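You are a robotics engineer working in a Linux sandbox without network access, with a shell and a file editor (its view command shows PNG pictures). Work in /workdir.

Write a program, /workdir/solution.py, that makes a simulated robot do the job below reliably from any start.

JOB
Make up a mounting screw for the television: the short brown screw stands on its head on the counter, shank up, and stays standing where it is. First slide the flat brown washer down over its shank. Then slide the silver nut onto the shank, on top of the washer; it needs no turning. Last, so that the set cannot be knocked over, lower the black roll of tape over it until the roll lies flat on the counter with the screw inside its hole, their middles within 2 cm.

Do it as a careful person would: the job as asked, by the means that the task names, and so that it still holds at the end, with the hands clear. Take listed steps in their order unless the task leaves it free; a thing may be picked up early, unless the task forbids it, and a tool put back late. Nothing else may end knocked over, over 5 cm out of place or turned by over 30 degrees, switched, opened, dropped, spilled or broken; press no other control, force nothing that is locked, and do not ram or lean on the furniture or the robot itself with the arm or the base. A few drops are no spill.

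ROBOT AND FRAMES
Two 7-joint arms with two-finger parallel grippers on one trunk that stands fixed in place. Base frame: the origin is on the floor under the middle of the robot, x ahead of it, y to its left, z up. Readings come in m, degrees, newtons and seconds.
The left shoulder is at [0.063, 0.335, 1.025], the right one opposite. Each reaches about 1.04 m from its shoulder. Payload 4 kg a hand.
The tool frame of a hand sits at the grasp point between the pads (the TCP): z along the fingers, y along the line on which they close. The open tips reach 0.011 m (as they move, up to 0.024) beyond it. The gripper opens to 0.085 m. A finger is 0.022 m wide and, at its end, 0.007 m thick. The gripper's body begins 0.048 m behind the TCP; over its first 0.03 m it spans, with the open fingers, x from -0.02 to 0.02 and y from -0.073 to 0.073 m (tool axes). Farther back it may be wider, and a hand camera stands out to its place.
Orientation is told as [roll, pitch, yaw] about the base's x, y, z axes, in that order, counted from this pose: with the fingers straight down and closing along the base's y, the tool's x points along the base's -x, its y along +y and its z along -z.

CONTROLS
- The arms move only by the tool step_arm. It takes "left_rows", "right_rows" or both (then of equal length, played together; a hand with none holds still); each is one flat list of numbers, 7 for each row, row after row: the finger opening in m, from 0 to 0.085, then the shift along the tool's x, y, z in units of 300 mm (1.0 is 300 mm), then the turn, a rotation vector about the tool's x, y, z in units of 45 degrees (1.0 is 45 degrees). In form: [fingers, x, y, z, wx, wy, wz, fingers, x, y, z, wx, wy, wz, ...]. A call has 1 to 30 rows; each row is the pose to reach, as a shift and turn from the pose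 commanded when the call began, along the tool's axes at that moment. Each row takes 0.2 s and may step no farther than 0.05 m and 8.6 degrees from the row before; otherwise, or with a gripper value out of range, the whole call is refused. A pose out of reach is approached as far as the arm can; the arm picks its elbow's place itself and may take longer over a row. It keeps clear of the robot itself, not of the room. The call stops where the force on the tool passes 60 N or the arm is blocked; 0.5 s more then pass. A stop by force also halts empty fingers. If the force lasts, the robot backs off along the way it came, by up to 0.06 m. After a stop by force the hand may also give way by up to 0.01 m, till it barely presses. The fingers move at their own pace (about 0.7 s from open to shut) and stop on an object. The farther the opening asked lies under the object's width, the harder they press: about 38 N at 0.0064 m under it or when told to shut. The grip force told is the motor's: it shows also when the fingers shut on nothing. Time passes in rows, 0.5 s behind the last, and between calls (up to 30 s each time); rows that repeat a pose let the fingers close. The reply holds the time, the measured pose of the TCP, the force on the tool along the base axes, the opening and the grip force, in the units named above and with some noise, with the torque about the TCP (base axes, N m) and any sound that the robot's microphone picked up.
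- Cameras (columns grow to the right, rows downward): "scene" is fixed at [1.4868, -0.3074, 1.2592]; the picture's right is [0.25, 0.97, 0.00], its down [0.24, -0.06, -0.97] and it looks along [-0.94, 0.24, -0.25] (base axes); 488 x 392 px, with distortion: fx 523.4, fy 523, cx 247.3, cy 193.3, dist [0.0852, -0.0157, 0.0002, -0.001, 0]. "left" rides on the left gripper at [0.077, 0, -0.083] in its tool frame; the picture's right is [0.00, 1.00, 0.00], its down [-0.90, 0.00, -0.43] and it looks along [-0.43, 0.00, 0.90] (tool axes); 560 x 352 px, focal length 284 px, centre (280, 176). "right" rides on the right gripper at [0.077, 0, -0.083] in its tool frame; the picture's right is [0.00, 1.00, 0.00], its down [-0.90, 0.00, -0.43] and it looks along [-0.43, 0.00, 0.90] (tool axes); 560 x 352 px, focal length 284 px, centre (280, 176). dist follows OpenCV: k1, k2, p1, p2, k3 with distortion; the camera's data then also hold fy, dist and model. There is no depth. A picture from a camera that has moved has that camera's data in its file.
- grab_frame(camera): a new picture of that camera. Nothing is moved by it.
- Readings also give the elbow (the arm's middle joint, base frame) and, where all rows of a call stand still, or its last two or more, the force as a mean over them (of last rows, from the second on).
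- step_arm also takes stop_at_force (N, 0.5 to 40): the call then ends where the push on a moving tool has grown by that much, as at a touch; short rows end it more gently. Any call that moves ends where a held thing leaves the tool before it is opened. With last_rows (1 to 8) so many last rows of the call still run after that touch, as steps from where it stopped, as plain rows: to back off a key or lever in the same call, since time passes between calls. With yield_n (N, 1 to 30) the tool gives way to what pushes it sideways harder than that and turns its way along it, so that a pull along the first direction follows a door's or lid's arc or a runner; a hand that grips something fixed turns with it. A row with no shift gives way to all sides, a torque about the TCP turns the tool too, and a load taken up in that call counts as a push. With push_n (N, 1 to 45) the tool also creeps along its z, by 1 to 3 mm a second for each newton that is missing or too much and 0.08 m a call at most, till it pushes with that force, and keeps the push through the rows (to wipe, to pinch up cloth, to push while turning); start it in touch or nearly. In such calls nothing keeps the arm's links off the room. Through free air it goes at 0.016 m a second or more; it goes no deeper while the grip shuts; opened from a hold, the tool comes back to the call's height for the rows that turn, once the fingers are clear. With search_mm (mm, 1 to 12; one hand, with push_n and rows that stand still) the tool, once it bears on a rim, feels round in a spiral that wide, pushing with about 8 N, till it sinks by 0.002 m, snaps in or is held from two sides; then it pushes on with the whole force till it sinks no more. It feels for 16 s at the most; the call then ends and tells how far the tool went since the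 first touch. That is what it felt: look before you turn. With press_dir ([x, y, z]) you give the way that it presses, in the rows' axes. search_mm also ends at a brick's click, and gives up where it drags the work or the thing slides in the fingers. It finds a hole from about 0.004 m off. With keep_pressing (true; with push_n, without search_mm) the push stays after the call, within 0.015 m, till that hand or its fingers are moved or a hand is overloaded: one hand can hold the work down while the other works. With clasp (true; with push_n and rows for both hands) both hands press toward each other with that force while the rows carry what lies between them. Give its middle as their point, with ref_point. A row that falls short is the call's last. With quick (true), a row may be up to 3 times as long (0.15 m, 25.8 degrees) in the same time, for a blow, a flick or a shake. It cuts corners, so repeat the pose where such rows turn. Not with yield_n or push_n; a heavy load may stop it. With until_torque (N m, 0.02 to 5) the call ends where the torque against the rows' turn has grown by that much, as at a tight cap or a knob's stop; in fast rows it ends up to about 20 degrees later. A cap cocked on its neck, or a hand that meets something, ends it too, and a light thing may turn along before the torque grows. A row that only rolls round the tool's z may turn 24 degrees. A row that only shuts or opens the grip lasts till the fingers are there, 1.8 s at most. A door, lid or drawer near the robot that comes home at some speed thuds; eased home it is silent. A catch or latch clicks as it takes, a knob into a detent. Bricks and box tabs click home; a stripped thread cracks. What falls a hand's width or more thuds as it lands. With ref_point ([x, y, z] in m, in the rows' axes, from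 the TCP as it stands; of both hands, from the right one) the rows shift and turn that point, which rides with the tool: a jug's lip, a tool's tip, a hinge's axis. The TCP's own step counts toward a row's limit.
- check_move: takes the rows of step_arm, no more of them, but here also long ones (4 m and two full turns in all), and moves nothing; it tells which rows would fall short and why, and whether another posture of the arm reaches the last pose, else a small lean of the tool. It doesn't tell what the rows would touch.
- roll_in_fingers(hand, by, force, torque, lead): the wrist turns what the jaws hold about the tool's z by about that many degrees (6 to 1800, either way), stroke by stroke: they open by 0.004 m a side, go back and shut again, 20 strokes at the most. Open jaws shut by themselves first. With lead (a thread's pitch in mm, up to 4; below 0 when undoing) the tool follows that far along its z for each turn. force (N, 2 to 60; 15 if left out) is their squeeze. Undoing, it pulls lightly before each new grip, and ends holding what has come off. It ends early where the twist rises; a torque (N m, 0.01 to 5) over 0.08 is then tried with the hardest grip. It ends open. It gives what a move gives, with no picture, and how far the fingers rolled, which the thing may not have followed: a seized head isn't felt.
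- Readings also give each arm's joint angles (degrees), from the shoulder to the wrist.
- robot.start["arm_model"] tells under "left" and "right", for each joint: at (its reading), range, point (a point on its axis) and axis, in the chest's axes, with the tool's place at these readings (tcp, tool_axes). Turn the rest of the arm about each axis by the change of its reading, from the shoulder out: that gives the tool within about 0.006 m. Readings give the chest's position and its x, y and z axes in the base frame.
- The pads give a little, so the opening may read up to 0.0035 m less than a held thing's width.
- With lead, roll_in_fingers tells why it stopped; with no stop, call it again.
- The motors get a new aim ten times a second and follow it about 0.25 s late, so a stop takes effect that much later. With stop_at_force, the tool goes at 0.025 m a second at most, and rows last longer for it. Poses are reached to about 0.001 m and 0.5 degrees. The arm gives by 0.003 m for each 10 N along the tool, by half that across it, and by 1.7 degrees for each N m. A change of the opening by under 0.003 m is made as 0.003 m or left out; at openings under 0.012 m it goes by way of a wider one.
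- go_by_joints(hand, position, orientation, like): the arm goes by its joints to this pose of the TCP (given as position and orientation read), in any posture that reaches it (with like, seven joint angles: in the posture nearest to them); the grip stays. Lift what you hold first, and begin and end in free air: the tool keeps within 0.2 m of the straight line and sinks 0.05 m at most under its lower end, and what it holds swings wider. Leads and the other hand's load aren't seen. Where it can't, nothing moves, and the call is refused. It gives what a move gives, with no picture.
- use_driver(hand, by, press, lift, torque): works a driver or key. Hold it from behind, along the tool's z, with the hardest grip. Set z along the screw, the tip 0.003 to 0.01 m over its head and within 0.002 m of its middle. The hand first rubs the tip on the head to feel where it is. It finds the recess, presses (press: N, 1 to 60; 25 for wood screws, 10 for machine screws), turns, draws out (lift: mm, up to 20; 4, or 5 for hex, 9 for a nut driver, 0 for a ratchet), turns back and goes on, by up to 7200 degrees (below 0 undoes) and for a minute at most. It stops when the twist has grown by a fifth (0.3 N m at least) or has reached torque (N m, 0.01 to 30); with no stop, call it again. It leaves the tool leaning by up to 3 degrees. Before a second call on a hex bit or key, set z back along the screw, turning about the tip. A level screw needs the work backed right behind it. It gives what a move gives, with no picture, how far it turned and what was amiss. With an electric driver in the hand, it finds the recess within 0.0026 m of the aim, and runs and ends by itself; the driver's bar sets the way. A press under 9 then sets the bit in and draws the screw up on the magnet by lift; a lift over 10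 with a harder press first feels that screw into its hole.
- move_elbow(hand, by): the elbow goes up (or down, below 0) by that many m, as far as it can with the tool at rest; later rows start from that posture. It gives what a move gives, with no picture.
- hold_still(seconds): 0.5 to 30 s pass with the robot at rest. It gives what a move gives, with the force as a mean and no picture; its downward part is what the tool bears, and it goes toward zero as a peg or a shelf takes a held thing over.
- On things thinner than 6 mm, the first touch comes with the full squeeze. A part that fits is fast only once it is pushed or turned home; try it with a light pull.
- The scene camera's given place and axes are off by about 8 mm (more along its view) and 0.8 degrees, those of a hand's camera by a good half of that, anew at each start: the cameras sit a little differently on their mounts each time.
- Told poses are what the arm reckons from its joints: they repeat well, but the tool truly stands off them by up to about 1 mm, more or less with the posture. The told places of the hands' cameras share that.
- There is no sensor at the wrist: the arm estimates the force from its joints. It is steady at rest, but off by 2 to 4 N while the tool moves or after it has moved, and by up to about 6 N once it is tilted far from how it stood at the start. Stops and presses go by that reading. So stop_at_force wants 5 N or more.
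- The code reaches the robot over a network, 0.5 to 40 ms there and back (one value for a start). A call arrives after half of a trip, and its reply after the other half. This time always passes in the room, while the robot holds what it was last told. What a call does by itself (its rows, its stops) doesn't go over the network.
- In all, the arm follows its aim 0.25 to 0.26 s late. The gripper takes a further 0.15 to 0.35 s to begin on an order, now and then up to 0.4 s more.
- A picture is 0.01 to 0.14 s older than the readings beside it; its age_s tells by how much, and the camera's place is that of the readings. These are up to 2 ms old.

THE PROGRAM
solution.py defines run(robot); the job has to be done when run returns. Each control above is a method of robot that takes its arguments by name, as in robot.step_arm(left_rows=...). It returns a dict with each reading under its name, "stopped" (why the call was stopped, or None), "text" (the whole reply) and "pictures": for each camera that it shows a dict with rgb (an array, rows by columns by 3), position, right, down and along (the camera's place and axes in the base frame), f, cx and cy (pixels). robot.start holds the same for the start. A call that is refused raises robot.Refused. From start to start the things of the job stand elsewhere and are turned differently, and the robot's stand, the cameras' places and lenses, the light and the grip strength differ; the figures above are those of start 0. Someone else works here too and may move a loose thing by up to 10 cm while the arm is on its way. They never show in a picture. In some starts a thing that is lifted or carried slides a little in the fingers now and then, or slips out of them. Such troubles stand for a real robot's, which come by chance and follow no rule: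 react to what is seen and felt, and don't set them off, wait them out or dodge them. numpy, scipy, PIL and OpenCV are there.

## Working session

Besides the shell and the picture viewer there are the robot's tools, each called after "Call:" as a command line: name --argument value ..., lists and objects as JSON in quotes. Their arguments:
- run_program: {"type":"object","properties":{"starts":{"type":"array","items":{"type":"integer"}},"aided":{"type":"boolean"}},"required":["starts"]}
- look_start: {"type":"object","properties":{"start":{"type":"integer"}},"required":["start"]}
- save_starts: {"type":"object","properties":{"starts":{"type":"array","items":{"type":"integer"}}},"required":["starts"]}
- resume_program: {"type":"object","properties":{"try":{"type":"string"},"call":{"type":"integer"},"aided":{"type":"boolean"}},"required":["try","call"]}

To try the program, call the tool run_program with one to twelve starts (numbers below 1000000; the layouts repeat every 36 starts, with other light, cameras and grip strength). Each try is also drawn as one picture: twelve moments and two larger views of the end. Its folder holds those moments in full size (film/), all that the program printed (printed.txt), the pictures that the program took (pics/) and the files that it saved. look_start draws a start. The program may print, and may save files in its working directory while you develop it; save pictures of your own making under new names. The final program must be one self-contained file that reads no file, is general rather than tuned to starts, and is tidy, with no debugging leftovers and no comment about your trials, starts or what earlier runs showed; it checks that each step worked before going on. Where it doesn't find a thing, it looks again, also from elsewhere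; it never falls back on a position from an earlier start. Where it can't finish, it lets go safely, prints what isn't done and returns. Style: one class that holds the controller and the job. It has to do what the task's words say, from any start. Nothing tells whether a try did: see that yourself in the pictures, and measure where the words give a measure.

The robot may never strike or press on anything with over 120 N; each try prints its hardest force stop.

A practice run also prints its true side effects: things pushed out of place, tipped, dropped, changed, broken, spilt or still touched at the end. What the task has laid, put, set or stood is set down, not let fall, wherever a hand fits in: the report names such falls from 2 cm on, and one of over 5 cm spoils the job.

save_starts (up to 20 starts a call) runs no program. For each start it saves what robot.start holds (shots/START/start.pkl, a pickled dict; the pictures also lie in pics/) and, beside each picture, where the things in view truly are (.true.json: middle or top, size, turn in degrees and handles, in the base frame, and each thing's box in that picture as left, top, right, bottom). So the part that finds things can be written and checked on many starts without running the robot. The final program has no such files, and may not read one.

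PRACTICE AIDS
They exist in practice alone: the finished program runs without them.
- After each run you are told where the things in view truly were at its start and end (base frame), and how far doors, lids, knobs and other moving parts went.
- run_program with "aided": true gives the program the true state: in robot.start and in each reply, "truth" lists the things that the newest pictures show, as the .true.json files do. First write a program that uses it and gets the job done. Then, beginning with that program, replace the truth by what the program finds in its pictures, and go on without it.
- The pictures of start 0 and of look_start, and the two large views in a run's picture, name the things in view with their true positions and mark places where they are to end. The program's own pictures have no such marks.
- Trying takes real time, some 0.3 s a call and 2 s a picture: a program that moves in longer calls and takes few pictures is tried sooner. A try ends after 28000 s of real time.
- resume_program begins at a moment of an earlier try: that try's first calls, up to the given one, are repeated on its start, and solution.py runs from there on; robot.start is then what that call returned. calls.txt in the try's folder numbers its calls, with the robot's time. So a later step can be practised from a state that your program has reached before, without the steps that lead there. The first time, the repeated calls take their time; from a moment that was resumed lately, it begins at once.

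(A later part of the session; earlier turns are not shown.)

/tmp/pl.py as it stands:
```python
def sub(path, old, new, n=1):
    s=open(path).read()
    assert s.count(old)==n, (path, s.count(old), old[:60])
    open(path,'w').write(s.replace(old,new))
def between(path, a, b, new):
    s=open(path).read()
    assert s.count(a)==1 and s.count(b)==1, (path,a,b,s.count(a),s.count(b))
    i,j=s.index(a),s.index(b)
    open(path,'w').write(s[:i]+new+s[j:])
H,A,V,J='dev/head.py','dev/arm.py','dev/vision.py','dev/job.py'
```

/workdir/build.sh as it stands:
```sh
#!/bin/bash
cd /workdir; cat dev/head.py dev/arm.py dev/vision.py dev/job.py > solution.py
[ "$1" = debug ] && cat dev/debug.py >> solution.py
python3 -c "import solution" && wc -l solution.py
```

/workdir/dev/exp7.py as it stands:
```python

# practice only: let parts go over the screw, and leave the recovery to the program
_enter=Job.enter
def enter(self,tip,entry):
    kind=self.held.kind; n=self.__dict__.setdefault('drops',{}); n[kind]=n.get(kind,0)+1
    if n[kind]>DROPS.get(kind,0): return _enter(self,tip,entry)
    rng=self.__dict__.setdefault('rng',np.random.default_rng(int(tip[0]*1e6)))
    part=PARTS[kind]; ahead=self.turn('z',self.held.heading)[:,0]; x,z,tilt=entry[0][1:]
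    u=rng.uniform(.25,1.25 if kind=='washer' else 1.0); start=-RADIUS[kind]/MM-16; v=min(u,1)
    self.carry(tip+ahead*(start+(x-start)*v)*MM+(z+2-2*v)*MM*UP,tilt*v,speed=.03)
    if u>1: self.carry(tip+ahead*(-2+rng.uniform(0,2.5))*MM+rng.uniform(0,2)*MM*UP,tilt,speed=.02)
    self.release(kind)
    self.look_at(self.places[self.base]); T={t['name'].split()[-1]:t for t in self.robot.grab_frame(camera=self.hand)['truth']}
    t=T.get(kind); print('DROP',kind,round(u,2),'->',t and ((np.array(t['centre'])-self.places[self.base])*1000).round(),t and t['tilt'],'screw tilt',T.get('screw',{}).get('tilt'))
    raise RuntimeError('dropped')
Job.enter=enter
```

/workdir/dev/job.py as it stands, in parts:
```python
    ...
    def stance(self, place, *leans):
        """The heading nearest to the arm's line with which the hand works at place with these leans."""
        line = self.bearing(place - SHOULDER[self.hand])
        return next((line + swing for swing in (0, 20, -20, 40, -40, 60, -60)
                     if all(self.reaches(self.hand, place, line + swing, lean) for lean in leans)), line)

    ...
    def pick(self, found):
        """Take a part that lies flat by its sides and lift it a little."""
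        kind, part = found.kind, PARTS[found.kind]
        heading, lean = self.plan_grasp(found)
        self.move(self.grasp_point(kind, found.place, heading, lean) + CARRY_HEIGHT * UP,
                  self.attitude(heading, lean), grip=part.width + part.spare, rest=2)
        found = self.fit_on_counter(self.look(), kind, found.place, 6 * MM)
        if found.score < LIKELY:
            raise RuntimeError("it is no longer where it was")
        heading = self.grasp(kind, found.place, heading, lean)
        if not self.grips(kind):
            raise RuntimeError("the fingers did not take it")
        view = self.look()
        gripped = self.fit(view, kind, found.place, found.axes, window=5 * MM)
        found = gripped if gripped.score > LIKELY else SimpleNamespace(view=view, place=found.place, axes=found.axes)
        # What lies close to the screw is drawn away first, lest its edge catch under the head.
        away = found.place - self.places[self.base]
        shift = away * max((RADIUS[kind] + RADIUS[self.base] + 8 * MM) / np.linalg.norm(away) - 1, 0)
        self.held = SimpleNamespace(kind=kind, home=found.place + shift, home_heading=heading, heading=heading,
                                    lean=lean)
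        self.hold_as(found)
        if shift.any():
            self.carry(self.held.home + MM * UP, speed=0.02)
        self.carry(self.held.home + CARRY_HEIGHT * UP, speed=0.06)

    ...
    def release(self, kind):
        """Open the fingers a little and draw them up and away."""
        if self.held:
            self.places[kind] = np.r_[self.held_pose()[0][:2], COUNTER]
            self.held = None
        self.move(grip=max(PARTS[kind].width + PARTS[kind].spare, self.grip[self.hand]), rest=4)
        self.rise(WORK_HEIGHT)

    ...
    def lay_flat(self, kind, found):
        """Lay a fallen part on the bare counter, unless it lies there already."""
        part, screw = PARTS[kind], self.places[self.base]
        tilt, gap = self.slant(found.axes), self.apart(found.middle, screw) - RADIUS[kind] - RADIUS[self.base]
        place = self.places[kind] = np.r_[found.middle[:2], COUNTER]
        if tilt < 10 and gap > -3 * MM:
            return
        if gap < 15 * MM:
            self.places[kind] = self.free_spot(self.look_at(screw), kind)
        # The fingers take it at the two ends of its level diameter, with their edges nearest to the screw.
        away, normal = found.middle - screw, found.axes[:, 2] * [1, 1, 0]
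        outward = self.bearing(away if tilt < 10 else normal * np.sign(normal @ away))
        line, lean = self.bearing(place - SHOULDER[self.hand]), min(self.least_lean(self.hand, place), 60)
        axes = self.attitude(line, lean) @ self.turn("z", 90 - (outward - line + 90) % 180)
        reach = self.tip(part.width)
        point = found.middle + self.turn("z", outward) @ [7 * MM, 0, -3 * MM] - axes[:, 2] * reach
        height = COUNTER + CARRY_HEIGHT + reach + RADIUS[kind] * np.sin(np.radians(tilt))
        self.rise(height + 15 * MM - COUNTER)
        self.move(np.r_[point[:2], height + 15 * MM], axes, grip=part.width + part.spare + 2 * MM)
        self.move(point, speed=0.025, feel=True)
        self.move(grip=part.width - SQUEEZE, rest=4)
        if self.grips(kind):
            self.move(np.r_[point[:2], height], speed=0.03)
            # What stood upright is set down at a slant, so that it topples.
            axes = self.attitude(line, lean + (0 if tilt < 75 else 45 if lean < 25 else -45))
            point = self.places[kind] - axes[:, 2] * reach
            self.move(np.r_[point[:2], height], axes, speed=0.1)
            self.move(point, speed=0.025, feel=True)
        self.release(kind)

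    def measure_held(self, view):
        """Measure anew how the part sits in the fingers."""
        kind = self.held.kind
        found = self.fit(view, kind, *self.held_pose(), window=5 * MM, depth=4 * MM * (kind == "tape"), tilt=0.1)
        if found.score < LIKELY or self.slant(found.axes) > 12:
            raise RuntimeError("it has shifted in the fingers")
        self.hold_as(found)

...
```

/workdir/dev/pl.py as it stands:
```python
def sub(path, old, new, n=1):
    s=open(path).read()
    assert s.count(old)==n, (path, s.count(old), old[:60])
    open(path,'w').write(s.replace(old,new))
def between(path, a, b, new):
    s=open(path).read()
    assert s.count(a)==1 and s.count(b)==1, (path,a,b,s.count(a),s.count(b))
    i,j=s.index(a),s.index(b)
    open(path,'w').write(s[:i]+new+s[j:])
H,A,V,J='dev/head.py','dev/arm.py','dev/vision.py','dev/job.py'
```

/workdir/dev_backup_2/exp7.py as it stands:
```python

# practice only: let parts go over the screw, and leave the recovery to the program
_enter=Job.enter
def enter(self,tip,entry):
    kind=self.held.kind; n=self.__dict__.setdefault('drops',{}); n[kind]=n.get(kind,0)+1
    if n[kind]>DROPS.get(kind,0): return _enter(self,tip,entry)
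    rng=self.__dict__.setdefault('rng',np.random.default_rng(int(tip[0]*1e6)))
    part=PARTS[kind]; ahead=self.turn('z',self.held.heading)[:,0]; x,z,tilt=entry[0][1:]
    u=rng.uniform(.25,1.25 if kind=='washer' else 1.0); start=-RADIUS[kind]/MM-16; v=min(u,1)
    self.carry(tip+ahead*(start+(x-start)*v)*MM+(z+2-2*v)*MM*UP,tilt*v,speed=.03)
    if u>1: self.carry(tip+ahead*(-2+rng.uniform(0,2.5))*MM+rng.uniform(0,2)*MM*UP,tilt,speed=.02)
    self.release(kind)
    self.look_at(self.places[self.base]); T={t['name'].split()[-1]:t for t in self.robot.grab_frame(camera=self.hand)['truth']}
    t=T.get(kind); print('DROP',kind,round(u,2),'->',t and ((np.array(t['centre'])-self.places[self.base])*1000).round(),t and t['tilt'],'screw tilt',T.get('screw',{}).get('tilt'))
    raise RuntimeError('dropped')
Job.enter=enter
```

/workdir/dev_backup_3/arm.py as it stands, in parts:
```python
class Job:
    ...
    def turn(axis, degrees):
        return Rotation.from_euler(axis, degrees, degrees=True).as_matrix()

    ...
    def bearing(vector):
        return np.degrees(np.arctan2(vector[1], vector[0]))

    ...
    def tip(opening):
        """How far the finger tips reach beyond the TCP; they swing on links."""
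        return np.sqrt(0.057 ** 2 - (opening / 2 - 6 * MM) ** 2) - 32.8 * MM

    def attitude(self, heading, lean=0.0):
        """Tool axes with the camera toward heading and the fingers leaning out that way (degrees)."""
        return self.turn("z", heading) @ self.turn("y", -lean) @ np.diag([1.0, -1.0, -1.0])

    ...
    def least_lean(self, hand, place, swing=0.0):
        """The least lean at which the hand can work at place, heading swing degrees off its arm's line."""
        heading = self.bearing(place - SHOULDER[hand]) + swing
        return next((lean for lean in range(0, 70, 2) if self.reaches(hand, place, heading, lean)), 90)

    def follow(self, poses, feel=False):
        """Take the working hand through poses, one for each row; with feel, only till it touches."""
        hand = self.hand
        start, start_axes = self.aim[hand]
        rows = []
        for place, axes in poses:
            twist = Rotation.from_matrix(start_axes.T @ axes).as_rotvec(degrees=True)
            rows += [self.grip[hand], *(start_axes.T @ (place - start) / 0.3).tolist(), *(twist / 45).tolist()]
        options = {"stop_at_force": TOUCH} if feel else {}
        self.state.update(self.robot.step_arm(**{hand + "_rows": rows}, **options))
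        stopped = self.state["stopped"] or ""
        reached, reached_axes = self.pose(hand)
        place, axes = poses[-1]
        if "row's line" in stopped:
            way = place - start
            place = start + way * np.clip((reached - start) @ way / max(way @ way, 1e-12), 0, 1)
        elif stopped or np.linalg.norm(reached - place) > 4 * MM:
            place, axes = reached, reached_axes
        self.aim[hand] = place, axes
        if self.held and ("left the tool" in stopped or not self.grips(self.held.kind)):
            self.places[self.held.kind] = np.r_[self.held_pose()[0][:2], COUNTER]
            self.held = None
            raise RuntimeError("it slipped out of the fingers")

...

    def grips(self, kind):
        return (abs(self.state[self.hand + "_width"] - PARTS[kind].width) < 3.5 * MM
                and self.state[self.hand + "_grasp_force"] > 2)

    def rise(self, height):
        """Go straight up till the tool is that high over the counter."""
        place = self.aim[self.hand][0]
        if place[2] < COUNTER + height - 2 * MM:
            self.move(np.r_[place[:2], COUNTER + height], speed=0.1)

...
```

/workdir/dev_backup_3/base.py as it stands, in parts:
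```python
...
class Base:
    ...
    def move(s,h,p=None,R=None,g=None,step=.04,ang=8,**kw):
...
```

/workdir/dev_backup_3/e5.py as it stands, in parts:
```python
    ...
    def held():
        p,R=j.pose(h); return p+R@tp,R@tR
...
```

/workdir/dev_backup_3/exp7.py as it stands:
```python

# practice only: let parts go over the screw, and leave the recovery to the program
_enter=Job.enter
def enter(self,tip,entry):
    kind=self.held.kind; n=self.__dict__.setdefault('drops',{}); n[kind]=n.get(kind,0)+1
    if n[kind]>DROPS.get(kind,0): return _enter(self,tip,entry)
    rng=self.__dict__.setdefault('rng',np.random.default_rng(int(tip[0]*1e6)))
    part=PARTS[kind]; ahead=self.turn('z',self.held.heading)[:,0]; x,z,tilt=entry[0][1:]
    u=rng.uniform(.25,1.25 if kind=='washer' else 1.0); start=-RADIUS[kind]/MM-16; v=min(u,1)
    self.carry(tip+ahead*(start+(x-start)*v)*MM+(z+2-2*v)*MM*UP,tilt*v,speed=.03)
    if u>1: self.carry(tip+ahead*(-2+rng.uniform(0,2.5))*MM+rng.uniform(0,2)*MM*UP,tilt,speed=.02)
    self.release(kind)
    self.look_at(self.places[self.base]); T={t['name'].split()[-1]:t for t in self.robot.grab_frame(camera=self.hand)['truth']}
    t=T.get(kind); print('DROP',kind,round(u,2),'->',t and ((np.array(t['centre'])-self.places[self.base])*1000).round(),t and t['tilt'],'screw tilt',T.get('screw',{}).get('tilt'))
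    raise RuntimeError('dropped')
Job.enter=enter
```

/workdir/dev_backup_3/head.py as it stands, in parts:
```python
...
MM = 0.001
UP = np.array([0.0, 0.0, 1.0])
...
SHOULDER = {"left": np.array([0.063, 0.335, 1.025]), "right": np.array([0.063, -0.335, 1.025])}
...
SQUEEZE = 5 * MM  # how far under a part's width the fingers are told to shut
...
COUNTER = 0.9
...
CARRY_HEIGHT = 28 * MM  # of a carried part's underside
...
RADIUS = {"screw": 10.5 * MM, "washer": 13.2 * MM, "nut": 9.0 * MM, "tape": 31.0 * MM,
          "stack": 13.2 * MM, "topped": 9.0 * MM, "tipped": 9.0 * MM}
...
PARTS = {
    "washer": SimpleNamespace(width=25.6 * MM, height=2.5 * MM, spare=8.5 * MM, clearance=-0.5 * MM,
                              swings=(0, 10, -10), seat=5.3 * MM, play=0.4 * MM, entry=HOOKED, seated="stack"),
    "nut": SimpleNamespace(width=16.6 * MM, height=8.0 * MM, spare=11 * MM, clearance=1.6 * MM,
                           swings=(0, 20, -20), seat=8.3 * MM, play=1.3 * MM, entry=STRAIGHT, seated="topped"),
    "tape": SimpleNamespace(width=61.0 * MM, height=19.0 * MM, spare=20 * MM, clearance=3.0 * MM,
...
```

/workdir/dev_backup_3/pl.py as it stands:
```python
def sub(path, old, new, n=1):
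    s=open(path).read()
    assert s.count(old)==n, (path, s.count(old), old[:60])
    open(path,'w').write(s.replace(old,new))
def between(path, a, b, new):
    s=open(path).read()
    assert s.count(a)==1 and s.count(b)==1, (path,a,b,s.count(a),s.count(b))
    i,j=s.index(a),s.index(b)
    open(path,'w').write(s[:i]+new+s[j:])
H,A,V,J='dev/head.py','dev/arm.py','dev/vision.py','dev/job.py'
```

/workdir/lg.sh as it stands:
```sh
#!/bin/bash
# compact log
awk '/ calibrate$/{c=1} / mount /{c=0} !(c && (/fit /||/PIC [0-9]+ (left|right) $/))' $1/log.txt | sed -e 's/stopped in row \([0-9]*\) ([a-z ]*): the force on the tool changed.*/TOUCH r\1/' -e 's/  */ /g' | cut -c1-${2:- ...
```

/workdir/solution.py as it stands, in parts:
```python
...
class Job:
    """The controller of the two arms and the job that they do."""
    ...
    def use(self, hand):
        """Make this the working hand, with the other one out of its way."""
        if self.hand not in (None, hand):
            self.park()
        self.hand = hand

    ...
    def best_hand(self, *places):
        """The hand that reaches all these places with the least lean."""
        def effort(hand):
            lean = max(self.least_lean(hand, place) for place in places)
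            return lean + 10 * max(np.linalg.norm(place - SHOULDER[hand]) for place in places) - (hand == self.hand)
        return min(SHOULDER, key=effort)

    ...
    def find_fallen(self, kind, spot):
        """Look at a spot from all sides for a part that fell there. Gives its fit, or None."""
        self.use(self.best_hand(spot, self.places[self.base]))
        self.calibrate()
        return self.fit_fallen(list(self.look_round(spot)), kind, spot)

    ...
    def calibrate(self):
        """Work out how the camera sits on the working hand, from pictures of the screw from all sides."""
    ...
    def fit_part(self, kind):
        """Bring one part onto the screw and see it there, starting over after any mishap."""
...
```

```bash
cd /workdir && cat > /tmp/p8.py <<'EOF'
exec(open('/workdir/dev/pl.py').read())
sub(J,'''        self.use(self.best_hand(spot, self.places[self.base]))
        self.calibrate()
        return self.fit_fallen''','''        # The part may hide the screw, and a camera cannot be calibrated then.
        hand = self.best_hand(spot, self.places[self.base])
        if hand in self.calibrated:
            self.use(hand)
        self.calibrate()
        return self.fit_fallen''')
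EOF
python3 /tmp/p8.py; ./build.sh debug; cat dev/exp7.py >> solution.py; echo "DROPS={'washer':3,'nut':2,'tape':0}" >> solution.py; python3 -c "import solution"; grep -n "grasp left\|grasp right" runs/03[01]_*/log.txt | awk '{print $1,$4,$5,$6,$7,$8}' | sed 's/runs.03._start//; s/.log.txt:[0-9]*://' | awk '{printf "%s; ", $0}' | cut -c1-2500
```

```text
994 solution.py
112 left [-46.15 0. ] ; 112 left [-13.49 0. ] ; 112 right [-2.02 0. ] ; 113 left [-24.08 0. ] ; 113 left [-25.25 0. ] ; 113 right [19.08 0. ] ; 113 right [-3.95 0. ] ; 114 left [-4.4 0. ] ; 114 left [-10.94 0. ] ; 114 right [14.77 0. ] ; 114 right [14.7 30. ] ; 115 right [37.01 0. ] ; 115 right [25.9 0. ] ; 115 right [ 1.67 16. ]; 116 left [-3.08 0. ] ; 116 left [-67.42 0. ] ; 116 right [8.69 0. ] ; 117 left [-2.35 0. ] ; 117 left [-28.89 0. ] ; 117 left [-28.85 0. ] ; 117 left [-29.8 0. ] ; 117 right [ 8.55 22. ]; 117 right [ 8.6 22. ]; 118 left [-13.69 0. ] ; 118 left [-26.61 0. ] ; 118 right [19.69 6. ] ; 119 left [-14.09 0. ] ; 119 right [17.21 0. ] ; 119 right [12.99 8. ] ; 120 left [-6.7 0. ] ; 120 left [-55.62 2. ] ; 120 left [-13.04 0. ] ; 120 right [19.55 16. ] ; 120 left [-26.71 0. ] ; 121 left [-26.55 0. ] ; 121 right [-19.14 12. ] ; 121 right [18.03 12. ] ; 122 left [-24.47 0. ] ; 122 right [-2.65 0. ] ; 122 right [11.28 26. ] ; 123 left [-14.33 0. ] ; 123 left [-43.25 0. ] ; 123 left [-37.18 12. ] ; 124 right [27.39 0. ] ; 124 right [6.3 0. ] ; 124 right [16.45 26. ] ; 125 right [25.03 0. ] ; 125 right [3.55 0. ] ; 125 right [ 1.9 36. ]; 126 right [32.44 2. ] ; 126 right [28.52 0. ] ; 126 right [-1.89 0. ] ; 126 right [ 2.06 16. ]; 127 left [-7.97 0. ] ; 127 left [-45.47 0. ] ; 127 right [10.18 0. ] ; 128 left [-4.89 0. ] ; 128 right [23.2 6. ] ; 128 right [ 2.74 22. ]; 129 left [-5.23 0. ]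 ; 129 right [20.9 4. ] ; 129 right [ 6.2 28. ]; 130 right [30.24 0. ] ; 130 right [23.87 0. ] ; 130 right [21.86 0. ] ; 130 right [12.34 12. ] ; 131 right [20.99 0. ] ; 131 right [-15.79 0. ] ; 131 right [-3.35 0. ] ; 132 left [-19.34 0. ] ; 132 right [-27.01 0. ] ; 132 right [8.36 6. ] ; 133 left [-25.86 0. ] ; 133 left [-52.78 0. ] ; 133 right [11.56 26. ] ; 134 left [-20.43 0. ] ; 134 right [-8.52 0. ] ; 134 right [ 8.87 12. ]; 135 left [-9.67 0. ] ; 135 left [-78.94 6. ] ; 135 right [10.74 18. ] ; 
```

Call:
run_program --starts '[138,152,157,164,174]' --aided true

```text
start 138: the program ran to its end; ended at 486 s after 359 calls; force stops 0; side effects: none; picture: runs/033_start138/film.png
truly, at the start (base frame, m): tube washer middle [0.56, 0.303, 0.901], turned 180.0 degrees; tube screw middle [0.454, -0.11, 0.911], turned -90.0 degrees; nut middle [0.44, -0.293, 0.904], turned -161.0 degrees; insulating tape middle [0.836, -0.204, 0.909], turned -14.0 degrees; counter front strip top [0.51, -0.025, 0.9], turned -90.0 degrees; cross-head screwdriver middle [0.876, 0.23, 0.913], turned 16.0 degrees; flat screwdriver middle [0.827, 0.337, 0.912], turned 32.0 degrees
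truly, at the end (base frame, m): insulating tape middle [0.455, -0.11, 0.909], turned 7.0 degrees; counter front strip top [0.51, -0.025, 0.9], turned -90.0 degrees; enamel mug middle [0.47, -0.655, 0.94], turned 180.0 degrees; water bottle middle [0.59, -0.655, 1.006], turned -90.0 degrees
DROP washer 0.56 -> [-7.  7. 12.] 64 screw tilt 0
washer: dropped
DROP washer 1.05 -> [-1.  0. 21.] 23 screw tilt 0
washer: dropped
DROP washer 0.57 -> [-9. -4. 12.] 63 screw tilt 0
washer: dropped
DROP nut 0.91 -> [-2.  0. 13.] 0 screw tilt 0
nut: dropped
Done: washer and nut are on the screw, and the tape lies round it.

start 152: the program ran to its end; ended at 1610 s after 987 calls; force stops 0; side effects: none; picture: runs/033_start152/film.png
truly, at the start (base frame, m): tube washer middle [0.563, 0.309, 0.901], turned 15.0 degrees; tube screw middle [0.531, -0.06, 0.911], turned -90.0 degrees; nut middle [0.367, -0.145, 0.904], turned -5.0 degrees; insulating tape middle [0.713, -0.236, 0.909], turned 118.0 degrees; counter front strip top [0.46, 0.075, 0.9], turned -90.0 degrees; water bottle middle [0.54, -0.555, 1.006], turned -90.0 degrees
truly, at the end (base frame, m): tube washer middle [0.52, -0.039, 0.913], turned -47.0 degrees; tube screw middle [0.532, -0.061, 0.911], turned -90.0 degrees; nut middle [0.367, -0.145, 0.904], turned -5.0 degrees; insulating tape middle [0.713, -0.236, 0.909], turned 118.0 degrees; counter front strip top [0.46, 0.075, 0.9], turned -90.0 degrees
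DROP washer 0.29 -> [-11.  21.  13.] 90 screw tilt 0
washer: dropped
washer: it had to be laid flat
washer: it had to be laid flat
washer: it had to be laid flat
washer: it had to be laid flat
washer: it had to be laid flat
washer: it had to be laid flat
washer: it had to be laid flat
washer: it had to be laid flat
washer: it had to be laid flat
washer: it had to be laid flat
washer: it had to be laid flat
Not done: washer, nut, tape not in place; no way was found to bring the washer onto the screw

start 157: the program ran to its end; ended at 609 s after 421 calls; force stops 0; side effects: nut tipped; picture: runs/033_start157/film.png
truly, at the start (base frame, m): tube washer middle [0.588, 0.073, 0.901], turned -72.0 degrees; tube screw middle [0.524, 0.238, 0.911], turned -90.0 degrees; nut middle [0.468, -0.357, 0.904], turned -79.0 degrees; insulating tape middle [0.723, -0.12, 0.909], turned -149.0 degrees; counter front strip top [0.51, 0.025, 0.9], turned -90.0 degrees; enamel mug middle [0.47, -0.605, 0.94], turned 180.0 degrees
truly, at the end (base frame, m): tube washer middle [0.526, 0.238, 0.908], turned -177.0 degrees; tube screw middle [0.526, 0.238, 0.911], turned -91.0 degrees; nut middle [0.525, 0.238, 0.913], turned -12.0 degrees; insulating tape middle [0.526, 0.237, 0.909], turned -116.0 degrees; counter front strip top [0.51, 0.025, 0.9], turned -90.0 degrees
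DROP washer 1.22 -> [-21.   8.   1.] 180 screw tilt 0
washer: dropped
DROP washer 0.83 -> [-38.  14.   1.] 0 screw tilt 0
washer: dropped
DROP washer 0.72 -> [-33.   4.   1.] 180 screw tilt 0
washer: dropped
DROP nut 0.96 -> [-56. -14.   4.] 0 screw tilt 0
nut: dropped
DROP nut 0.33 -> [-22.  -3.   8.] 90 screw tilt 0
nut: dropped
Done: washer and nut are on the screw, and the tape lies round it.

start 164: the program ran to its end; ended at 841 s after 574 calls; force stops 0; side effects: none; picture: runs/033_start164/film.png
truly, at the start (base frame, m): tube washer middle [0.424, 0.304, 0.901], turned -180.0 degrees; tube screw middle [0.49, 0.222, 0.911], turned -90.0 degrees; nut middle [0.428, -0.343, 0.904], turned -158.0 degrees; insulating tape middle [0.853, -0.298, 0.909], turned 86.0 degrees; counter front strip top [0.51, 0.025, 0.9], turned -90.0 degrees
truly, at the end (base frame, m): tube washer middle [0.492, 0.221, 0.908], turned 120.0 degrees; tube screw middle [0.492, 0.221, 0.911], turned -90.0 degrees; nut middle [0.492, 0.22, 0.913], turned 165.0 degrees; insulating tape middle [0.491, 0.222, 0.909], turned 135.0 degrees; counter front strip top [0.51, 0.025, 0.9], turned -90.0 degrees; enamel mug middle [0.47, -0.605, 0.94], turned 180.0 degrees; lid middle [0.59, -0.605, 1.11], turned -90.0 degrees; water bottle middle [0.59, -0.605, 1.006], turned -90.0 degrees; kettle lid middle [0.478, -0.755, 1.037], turned 180.0 degrees
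DROP washer 0.73 -> [-36.  11.   1.] 180 screw tilt 0
washer: dropped
DROP washer 0.99 -> [-7. 19.  5.] 18 screw tilt 0
washer: dropped
DROP washer 0.46 -> [-15.   6.   6.] 21 screw tilt 0
washer: dropped
DROP nut 0.65 -> [-24. -22.   4.] 180 screw tilt 0
nut: dropped
DROP nut 0.75 -> [-39.  25.   8.] 90 screw tilt 0
nut: dropped
nut: it had to be laid flat
nut: it had to be laid flat
Done: washer and nut are on the screw, and the tape lies round it.

start 174: the program ran to its end; ended at 932 s after 589 calls; force stops 0; side effects: nut tipped; nut on the floor; nut was dropped, not set down; picture: runs/033_start174/film.png
truly, at the start (base frame, m): tube washer middle [0.56, 0.303, 0.901], turned 180.0 degrees; tube screw middle [0.454, -0.11, 0.911], turned -90.0 degrees; nut middle [0.44, -0.293, 0.904], turned -161.0 degrees; insulating tape middle [0.836, -0.204, 0.909], turned -14.0 degrees; counter front strip top [0.51, -0.025, 0.9], turned -90.0 degrees; cross-head screwdriver middle [0.876, 0.23, 0.913], turned 16.0 degrees; flat screwdriver middle [0.827, 0.337, 0.912], turned 32.0 degrees; lid middle [0.59, -0.655, 1.11], turned -90.0 degrees
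truly, at the end (base frame, m): tube washer middle [0.456, -0.109, 0.908], turned -107.0 degrees; insulating tape middle [0.836, -0.204, 0.909], turned -14.0 degrees; counter front strip top [0.51, -0.025, 0.9], turned -90.0 degrees; enamel mug middle [0.47, -0.655, 0.94], turned 180.0 degrees; lid middle [0.59, -0.655, 1.11], turned -90.0 degrees; water bottle middle [0.59, -0.655, 1.006], turned -90.0 degrees
DROP washer 0.78 -> [-29.  24.   1.] 180 screw tilt 0
washer: dropped
DROP washer 0.71 -> [-36. -18.   1.] 0 screw tilt 0
washer: dropped
DROP washer 0.56 -> [-7. -4. 12.] 63 screw tilt 0
washer: dropped
DROP nut 0.91 -> [-10.  -0.  18.] 90 screw tilt 0
nut: dropped
DROP nut 0.8 -> [-42.   8.   8.] 90 screw tilt 0
nut: dropped
nut: it had to be laid flat
Not done: nut, tape not in place; the nut is nowhere to be seen
```

```bash
cd /workdir && ./lg.sh runs/033_start152 150 | grep -v "hints\|look_over\|PIC [0-9]* [a-z]* $" | sed -n '38,100p'; echo ------; ./lg.sh runs/033_start174 150 | grep -v "hints\|look_over\|PIC [0-9]* [a-z]* $" | grep -A70 'DROP nut 0.8 ' | cut -c1-150
```

```text
 92.9 PIC 15 left {'washer': ([0.52, -0.039, 0.913], 90)}
 92.9 *** DROP washer 0.29 -> [-11. 21. 13.] 90 screw tilt 0
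 92.9 *** washer: dropped
 92.9 put_back washer
 92.9 release washer
 94.6 is_seated washer
 96.3 fit stack [529.83 -62.36 900. ] 0.3
 104.6 fit stack [528.85 -57.38 900. ] 0.39
 112.7 fit stack [528.49 -58.69 900. ] 0.36
 112.7 seated False
 112.7 find_fallen washer [ 0.53 -0.06 0.9 ]
 112.7 calibrate
 112.7 mount [ 2.52 -1.76 -2.46] [-0.44 -0.27 0.03] [531.34 -59.68 900. ]
 130.9 fallen washer 0.77 [-11.81 19.99 12.78] tilt 90 dir 43
 130.9 lay_flat washer
 143.3 move [ 0.25 -0.09 11.33] [1.7, 0.9, 2.9] 0.0363 TOUCH r10
 145.2 release washer
 147.9 locate washer
 147.9 find washer
 147.9 park
 166.1 inspect washer [0.32 0.17 0.9 ]
 169.8 fit washer [311.87 190.99 910.93] 0.42
 172.6 fit washer [302.64 156.68 879.25] 0.44
 189.5 park
 198.6 park
 207.8 park
 218.8 find_standing washer [ 0.53 -0.11 0.9 ]
 242.7 find_fallen washer [ 0.52 -0.04 0.9 ]
 242.7 calibrate
 242.7 mount [ 2.52 -1.76 -2.46] [-0.44 -0.27 0.03] [531.34 -59.68 900. ]
 261.4 fallen washer 0.75 [-11.26 19.73 12.79] tilt 90 dir 42
 261.4 lay_flat washer
 273.6 move [ 0.51 -0.34 11.22] [2.2, 2.1, 1.5] 0.0359 TOUCH r9
 275.5 release washer
 278.2 *** washer: it had to be laid flat
 278.2 put_back washer
 278.2 release washer
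 279.7 locate washer
 279.7 find washer
 285.8 park
 301.3 park
 314.4 park
 329.3 park
 335.8 park
 342.3 park
 347.6 find_standing washer [ 0.55 -0.02 0.9 ]
 372.2 find_fallen washer [ 0.52 -0.04 0.9 ]
 372.2 calibrate
 372.2 mount [ 2.52 -1.76 -2.46] [-0.44 -0.27 0.03] [531.34 -59.68 900. ]
 391.1 fallen washer 0.75 [-11.28 19.64 12.84] tilt 90 dir 43
 391.1 lay_flat washer
 403.6 move [ 0.52 -0.43 11.17] [3.8, 1.7, 2.0] 0.0363 TOUCH r9
 405.5 release washer
 408.2 *** washer: it had to be laid flat
 408.2 put_back washer
 408.2 release washer
 409.8 locate washer
 409.8 find washer
 415.9 park
 431.0 park
 442.7 park
 458.5 park
 464.9 park
------
 480.1 *** DROP nut 0.8 -> [-42. 8. 8.] 90 screw tilt 0
 480.1 *** nut: dropped
 480.1 put_back nut
 480.1 release nut
 481.6 is_seated nut
 483.4 fit topped [ 457.14 -107.08 900. ] 0.39
 491.4 fit topped [ 456.9 -111.84 900. ] 0.35
 499.7 fit topped [ 452.86 -108.02 900. ] 0.35
 499.7 seated False
 499.7 find_fallen nut [ 0.46 -0.11 0.9 ]
 499.7 calibrate
 499.7 mount [ 1.09 -1.13 -5.12] [-0.13 0.21 -0.2 ] [ 455.37 -108.77 900. ]
 517.7 fallen none
 517.7 locate nut
 517.7 find nut
 550.5 park
 557.3 park
 565.5 park
 574.5 park
 582.7 park
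 592.8 find_standing nut [ 0.45 -0.11 0.9 ]
 592.8 park
 618.5 find_fallen nut [ 0.41 -0.1 0.9 ]
 618.5 calibrate
 618.5 mount [ 1.09 -1.13 -5.12] [-0.13 0.21 -0.2 ] [ 455.37 -108.77 900. ]
 637.0 fallen tipped 0.85 [-42.7 7.81 8.38] tilt 90 dir 56
 637.0 lay_flat nut
 648.9 move [-0.44 0.44 -0.13] [-0.5, 0.2, 0.6] 0.0296 
 655.7 move [-0.28 0.76 32.92] [-1.4, -0.6, 0.1] 0.0189 
 655.7 release nut
 658.4 *** nut: it had to be laid flat
 658.4 put_back nut
 658.4 release nut
 659.9 locate nut
 659.9 find nut
 663.6 PIC 111 right {'nut': ([0.292, -0.135, 0.008], 90)}
 681.7 park
 688.0 park
 697.7 park
 706.7 park
 715.3 park
 725.6 find_standing nut [ 0.41 -0.1 0.9 ]
 725.6 park
 751.8 find_fallen nut [ 0.38 -0.12 0.9 ]
 751.8 calibrate
 751.8 mount [ 1.09 -1.13 -5.12] [-0.13 0.21 -0.2 ] [ 455.37 -108.77 900. ]
 770.2 fallen none
 770.2 find_fallen nut [ 0.38 -0.09 0.9 ]
 770.2 calibrate
 770.2 mount [ 1.09 -1.13 -5.12] [-0.13 0.21 -0.2 ] [ 455.37 -108.77 900. ]
 794.6 fallen none
 794.6 find_fallen nut [ 0.39 -0.21 0.9 ]
 794.6 calibrate
 794.6 mount [ 1.09 -1.13 -5.12] [-0.13 0.21 -0.2 ] [ 455.37 -108.77 900. ]
 819.3 fallen none
 819.3 find_fallen nut [ 0.39 -0.01 0.9 ]
 819.3 calibrate
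 819.3 mount [ 1.09 -1.13 -5.12] [-0.13 0.21 -0.2 ] [ 455.37 -108.77 900. ]
 845.5 fallen none
 845.5 find_fallen nut [ 0.36 -0.18 0.9 ]
 845.5 calibrate
 845.5 mount [ 1.09 -1.13 -5.12] [-0.13 0.21 -0.2 ] [ 455.37 -108.77 900. ]
 870.3 fallen none
 870.3 find_fallen nut [ 0.38 -0.07 0.9 ]
 870.3 calibrate
 870.3 mount [ 1.09 -1.13 -5.12] [-0.13 0.21 -0.2 ] [ 455.37 -108.77 900. ]
 896.6 fallen none
 896.6 find_fallen nut [ 0.46 -0.11 0.9 ]
 896.6 calibrate
 896.6 mount [ 1.09 -1.13 -5.12] [-0.13 0.21 -0.2 ] [ 455.37 -108.77 900. ]
 921.4 fallen none
```

```bash
cd /workdir && cat > /tmp/p9.py <<'EOF'
exec(open('/workdir/dev/pl.py').read())
sub(A,'''    def grips(self, kind):
        return (abs(self.state[self.hand + "_width"] - PARTS[kind].width) < 3.5 * MM
                and self.state[self.hand + "_grasp_force"] > 2)
''','''    def grips(self, width):
        return abs(self.state[self.hand + "_width"] - width) < 3.5 * MM and self.state[self.hand + "_grasp_force"] > 2
''')
sub(A,'not self.grips(self.held.kind))','not self.grips(PARTS[self.held.kind].width))')
sub(J,'''        if not self.grips(kind):
            raise RuntimeError("the fingers did not take it")''','''        if not self.grips(part.width):
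            raise RuntimeError("the fingers did not take it")''')
between(J,'''        # The fingers take it at the two ends of its level diameter''','''    def measure_held''','''        # The fingers take it at the two ends of its level diameter, with their edges nearest to the screw.
        # Where the screw is in the way of that, they take it by its faces and only move it aside.
        away, normal = found.middle - screw, found.axes[:, 2] * [1, 1, 0]
        level = np.cross(normal, UP)
        by_faces = tilt > 75 and gap < 15 * MM and abs(level @ away) > abs(normal @ away)
        width, side = (part.height, level) if by_faces else (part.width, normal)
        outward = self.bearing(away if tilt < 10 else side * np.sign(side @ away))
        line, lean = self.bearing(place - SHOULDER[self.hand]), min(self.least_lean(self.hand, place), 60)
        axes = self.attitude(line, lean) @ self.turn("z", 90 - (outward - line + 90) % 180)
        reach = self.tip(width)
        point = found.middle + self.turn("z", outward) @ [7 * MM, 0, -3 * MM] - axes[:, 2] * reach
        height = COUNTER + CARRY_HEIGHT + reach + RADIUS[kind] * np.sin(np.radians(tilt))
        self.rise(height + 15 * MM - COUNTER)
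        self.move(np.r_[point[:2], height + 15 * MM], axes, grip=part.width + part.spare + 2 * MM)
        self.move(point, speed=0.025, feel=True)
        self.move(grip=max(width - SQUEEZE, 0.0), rest=4)
        if self.grips(width):
            self.move(np.r_[point[:2], height], speed=0.03)
            if tilt > 75 and not by_faces:  # set down at a slant, it topples
                lean += 45 if lean < 25 else -45
            axes = self.attitude(self.stance(self.places[kind], lean), lean)
            point = self.places[kind] - axes[:, 2] * reach
            self.move(np.r_[point[:2], height], axes, speed=0.1)
            self.move(point, speed=0.025, feel=True)
        self.release(kind)

''')
EOF
cat dev/pl.py; python3 /tmp/p9.py; sed -n '/def lay_flat/,/def take_aim/p' dev/job.py
```

```text
def sub(path, old, new, n=1):
    s=open(path).read()
    assert s.count(old)==n, (path, s.count(old), old[:60])
    open(path,'w').write(s.replace(old,new))
def between(path, a, b, new):
    s=open(path).read()
    assert s.count(a)==1 and s.count(b)==1, (path,a,b,s.count(a),s.count(b))
    i,j=s.index(a),s.index(b)
    open(path,'w').write(s[:i]+new+s[j:])
H,A,V,J='dev/head.py','dev/arm.py','dev/vision.py','dev/job.py'
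    def lay_flat(self, kind, found):
        """Lay a fallen part on the bare counter, unless it lies there already."""
        part, screw = PARTS[kind], self.places[self.base]
        tilt, gap = self.slant(found.axes), self.apart(found.middle, screw) - RADIUS[kind] - RADIUS[self.base]
        place = self.places[kind] = np.r_[found.middle[:2], COUNTER]
        if tilt < 10 and gap > -3 * MM:
            return
        if gap < 15 * MM:
            self.places[kind] = self.free_spot(self.look_at(screw), kind)
        # The fingers take it at the two ends of its level diameter, with their edges nearest to the screw.
        # Where the screw is in the way of that, they take it by its faces and only move it aside.
        away, normal = found.middle - screw, found.axes[:, 2] * [1, 1, 0]
        level = np.cross(normal, UP)
        by_faces = tilt > 75 and gap < 15 * MM and abs(level @ away) > abs(normal @ away)
        width, side = (part.height, level) if by_faces else (part.width, normal)
        outward = self.bearing(away if tilt < 10 else side * np.sign(side @ away))
        line, lean = self.bearing(place - SHOULDER[self.hand]), min(self.least_lean(self.hand, place), 60)
        axes = self.attitude(line, lean) @ self.turn("z", 90 - (outward - line + 90) % 180)
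        reach = self.tip(width)
        point = found.middle + self.turn("z", outward) @ [7 * MM, 0, -3 * MM] - axes[:, 2] * reach
        height = COUNTER + CARRY_HEIGHT + reach + RADIUS[kind] * np.sin(np.radians(tilt))
        self.rise(height + 15 * MM - COUNTER)
        self.move(np.r_[point[:2], height + 15 * MM], axes, grip=part.width + part.spare + 2 * MM)
        self.move(point, speed=0.025, feel=True)
        self.move(grip=max(width - SQUEEZE, 0.0), rest=4)
        if self.grips(width):
            self.move(np.r_[point[:2], height], speed=0.03)
            if tilt > 75 and not by_faces:  # set down at a slant, it topples
                lean += 45 if lean < 25 else -45
            axes = self.attitude(self.stance(self.places[kind], lean), lean)
            point = self.places[kind] - axes[:, 2] * reach
            self.move(np.r_[point[:2], height], axes, speed=0.1)
            self.move(point, speed=0.025, feel=True)
        self.release(kind)

    def measure_held(self, view):
        """Measure anew how the part sits in the fingers."""
        kind = self.held.kind
        found = self.fit(view, kind, *self.held_pose(), window=5 * MM, depth=4 * MM * (kind == "tape"), tilt=0.1)
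        if found.score < LIKELY or self.slant(found.axes) > 12:
            raise RuntimeError("it has shifted in the fingers")
        self.hold_as(found)

    def take_aim(self):
```

```bash
cd /workdir && grep -n " 9[2-6]\.[0-9]" runs/033_start152/calls.txt | head -12 | cut -c1-120; echo; grep -n " 48[01]\.[0-9]" runs/033_start174/calls.txt | cut -c1-120; grep "mount\|PIC.*nut" runs/033_start174/log.txt | cut -c1-160 | sed -n '1,40p' | grep -B1 -A3 "mount" | tail -12; ./lg.sh runs/033_start174 | grep -B8 'DROP nut 0.8 ' | cut -c1-120
```

```text
62:62 92.9 s hold_still
63:63 93.0 s grab_frame
64:64 93.0 s grab_frame
65:65 94.6 s step_arm
66:66 95.3 s step_arm
67:67 96.3 s hold_still
68:68 96.4 s grab_frame

347:347 480.1 s hold_still
348:348 480.1 s grab_frame
349:349 480.1 s grab_frame
350:350 481.6 s step_arm
 473.9      PIC 82 right {'nut': ([0.434, -0.121, 0.932], 180)}
 480.1      PIC 83 right {'nut': ([0.413, -0.101, 0.908], 90)}
 499.7    mount [ 1.09 -1.13 -5.12] [-0.13  0.21 -0.2 ] [ 455.37 -108.77  900.  ]
 618.5        mount [ 1.09 -1.13 -5.12] [-0.13  0.21 -0.2 ] [ 455.37 -108.77  900.  ]
 663.6        PIC 111 right {'nut': ([0.292, -0.135, 0.008], 90)}
 751.8        mount [ 1.09 -1.13 -5.12] [-0.13  0.21 -0.2 ] [ 455.37 -108.77  900.  ]
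 770.2        mount [ 1.09 -1.13 -5.12] [-0.13  0.21 -0.2 ] [ 455.37 -108.77  900.  ]
 794.6        mount [ 1.09 -1.13 -5.12] [-0.13  0.21 -0.2 ] [ 455.37 -108.77  900.  ]
 819.3        mount [ 1.09 -1.13 -5.12] [-0.13  0.21 -0.2 ] [ 455.37 -108.77  900.  ]
 845.5        mount [ 1.09 -1.13 -5.12] [-0.13  0.21 -0.2 ] [ 455.37 -108.77  900.  ]
 870.3        mount [ 1.09 -1.13 -5.12] [-0.13  0.21 -0.2 ] [ 455.37 -108.77  900.  ]
 896.6        mount [ 1.09 -1.13 -5.12] [-0.13  0.21 -0.2 ] [ 455.37 -108.77  900.  ]
 473.9 enter [ 0.46 -0.11 0.92]
 475.2 move [ 0.33 -0.33 -0.32] part-screw [-4.18 -2.8 26.8 ] [-0.7, -1.1, -0.5] 0.0164 
 475.2 release nut
 477.1 move [ 0.43 -0.23 -0.42] [-0.6, -0.9, -0.4] 0.0276 
 477.8 move [0.53 0.07 0.3 ] [0.2, 0.9, -0.6] 0.0276 
 479.1 move [ 0.03 -0.43 -0.1 ] [0.1, -0.1, -1.5] 0.0848 
 480.1 PIC 83 right {'nut': ([0.413, -0.101, 0.908], 90)}
 480.1 PIC 84 right 
 480.1 *** DROP nut 0.8 -> [-42. 8. 8.] 90 screw tilt 0
```

```bash
cd /workdir && cat > dev/exp10.py <<'EOF'

# practice only: go on from a moment at which a part has fallen
def _work(self):
    c=CASE; self.hand=c['hand']; self.base=c['base']; self.calibrated.add(self.hand)
    self.mount[self.hand]=np.r_[np.array(c['mount'][:3])*MM,np.radians(c['mount'][3:])]
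    self.places[self.base]=np.r_[c['screw'],COUNTER]; self.places[c['kind']]=np.r_[c['screw'],COUNTER]+[-.005,0,0]
    self.fit_part(c['kind']); print('seated')
Job.work=_work
EOF
./build.sh debug; cat dev/exp10.py >> solution.py; echo "CASE=dict(hand='left',base='screw',kind='washer',mount=[2.52,-1.76,-2.46,-.44,-.27,.03],screw=[.53134,-.05968])" >> solution.py; python3 -c "import solution"
```

```text
998 solution.py
```

Call:
resume_program --try "runs/033_start152" --call 65 --aided true

```text
start 152: the program ran to its end; ended at 355 s after 170 calls; force stops 0; side effects: none; picture: runs/034_start152/film.png
truly, at the start (base frame, m): tube washer middle [0.563, 0.309, 0.901], turned 15.0 degrees; tube screw middle [0.531, -0.06, 0.911], turned -90.0 degrees; nut middle [0.367, -0.145, 0.904], turned -5.0 degrees; insulating tape middle [0.713, -0.236, 0.909], turned 118.0 degrees; counter front strip top [0.46, 0.075, 0.9], turned -90.0 degrees; water bottle middle [0.54, -0.555, 1.006], turned -90.0 degrees
truly, at the end (base frame, m): tube washer middle [0.532, -0.059, 0.908], turned -139.0 degrees; tube screw middle [0.532, -0.059, 0.911], turned -91.0 degrees; nut middle [0.367, -0.145, 0.904], turned -5.0 degrees; insulating tape middle [0.713, -0.236, 0.909], turned 118.0 degrees; counter front strip top [0.46, 0.075, 0.9], turned -90.0 degrees; black rag middle [0.854, 0.153, 0.91], its own corners [[0.698, 0.169, 0.903], [0.847, 0.005, 0.903], [1.013, 0.16, 0.901], [0.853, 0.204, 0.908]], 60% lying open; medium spare capacitor middle [0.97, -0.045, 0.915], turned 50.0 degrees; cross-head screwdriver middle [0.826, 0.33, 0.913], turned 16.0 degrees
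washer: it had to be laid flat
washer: it slipped out of the fingers
seated
```

```bash
cd /workdir && ./lg.sh runs/034_start152 150 | grep -v "hints\|look_over\|park\|PIC [0-9]* [a-z]* $" | head -50; ./build.sh debug; cat dev/exp10.py >> solution.py; echo "CASE=dict(hand='right',base='stack',kind='nut',mount=[1.09,-1.13,-5.12,-.13,.21,-.2],screw=[.45537,-.10877])" >> solution.py; python3 -c "import solution"
```

```text
 94.6 is_seated washer
 96.3 PIC 0 left {'washer': ([0.52, -0.039, 0.913], 90), 'screw': ([0.531, -0.06, 0.911], 0), 'nut': ([0.367, -0.145, 0.904], 0), 'tape': ([0.713, -0.
 96.3 fit stack [529.85 -62.57 900. ] 0.32
 104.6 fit stack [528.44 -57.37 900. ] 0.37
 112.9 fit stack [527.95 -57.74 900. ] 0.35
 112.9 seated False
 112.9 find_fallen washer [ 0.53 -0.06 0.9 ]
 112.9 calibrate
 112.9 mount [ 2.52 -1.76 -2.46] [-0.44 -0.27 0.03] [531.34 -59.68 900. ]
 131.1 fallen washer 0.7 [-11.02 20.36 12.56] tilt 90 dir -137
 131.1 lay_flat washer
 144.3 move [ 0.09 -0.27 -0.36] [3.2, 0.7, 1.4] 0.0363 
 151.8 move [0.46 0.98 9.2 ] [1.2, 1.6, 2.7] 0.003 TOUCH r9
 151.8 release washer
 154.7 locate washer
 154.7 find washer
 163.0 PIC 7 right {'washer': ([0.537, -0.113, 0.913], 90)}
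 218.4 find_standing washer [ 0.53 -0.11 0.9 ]
 243.6 find_fallen washer [ 0.54 -0.11 0.9 ]
 243.6 calibrate
 243.6 mount [ 2.52 -1.76 -2.46] [-0.44 -0.27 0.03] [531.34 -59.68 900. ]
 262.2 fallen washer 0.84 [ 5.56 -53.1 12.75] tilt 90 dir -134
 262.2 lay_flat washer
 274.1 move [ 0.13 -0.25 -0.35] [2.6, 1.3, 1.1] 0.0363 
 284.0 move [ 0.23 -0.17 7.98] [1.7, 2.9, -0.4] 0.0255 TOUCH r10
 284.0 release washer
 286.6 *** washer: it had to be laid flat
 286.6 put_back washer
 286.6 release washer
 288.2 locate washer
 288.2 find washer
 295.7 PIC 27 right {'washer': ([0.53, -0.106, 0.901], 0)}
 295.7 inspect washer [ 0.53 -0.11 0.9 ]
 298.8 fit washer [ 532.45 -106.35 896.16] 1.0
 298.8 calibrate
 322.6 mount [-2.35 -2.94 -3.85] [-0.06 0.35 -0.12] [530.82 -59.57 900. ]
 322.6 inspect washer [ 0.53 -0.11 0.9 ]
 325.8 fit washer [ 529.37 -105.69 900.07] 1.0
 325.8 pick
 325.8 grasp right [41.18 0. ]
 328.7 fit washer [ 529.53 -105.69 900.43] 1.0
 328.7 grasp washer [ 0.53 -0.11 0.9 ]
 330.3 move [-0.03 -0.21 -0.42] [-0.5, 1.4, 0.2] 0.034 
 331.9 move [0.17 0.19 8.28] [-0.6, 0.3, 2.9] 0.034 TOUCH r5
 339.5 gripped 10 0.0255 [-2.0, 0.1, 4.0]
 340.5 PIC 39 right {'washer': ([0.529, -0.107, 0.902], 0)}
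 340.5 fit washer [ 529.17 -106.5 900. ] 0.93
 340.5 held [-1.22 -0. 24. ] tilt [0. 0.] w 0.0255 25.2
 341.7 thread
 341.7 take_aim
998 solution.py
```

Call:
resume_program --try "runs/033_start174" --call 350 --aided true

```text
start 174: the program ran to its end; ended at 690 s after 129 calls; force stops 0; side effects: none; picture: runs/035_start174/film.png
truly, at the start (base frame, m): tube washer middle [0.56, 0.303, 0.901], turned 180.0 degrees; tube screw middle [0.454, -0.11, 0.911], turned -90.0 degrees; nut middle [0.44, -0.293, 0.904], turned -161.0 degrees; insulating tape middle [0.836, -0.204, 0.909], turned -14.0 degrees; counter front strip top [0.51, -0.025, 0.9], turned -90.0 degrees; cross-head screwdriver middle [0.876, 0.23, 0.913], turned 16.0 degrees; flat screwdriver middle [0.827, 0.337, 0.912], turned 32.0 degrees; lid middle [0.59, -0.655, 1.11], turned -90.0 degrees
truly, at the end (base frame, m): tube washer middle [0.455, -0.109, 0.908], turned -107.0 degrees; tube screw middle [0.456, -0.109, 0.911], turned -89.0 degrees; nut middle [0.456, -0.109, 0.913], turned 150.0 degrees; insulating tape middle [0.836, -0.204, 0.909], turned -14.0 degrees; counter front strip top [0.51, -0.025, 0.9], turned -90.0 degrees
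nut: it had to be laid flat
seated
```

```bash
cd /workdir && ./build.sh debug; cat dev/exp7.py >> solution.py; echo "DROPS={'washer':3,'nut':3,'tape':2}" >> solution.py; python3 -c "import solution"
```

```text
998 solution.py
```

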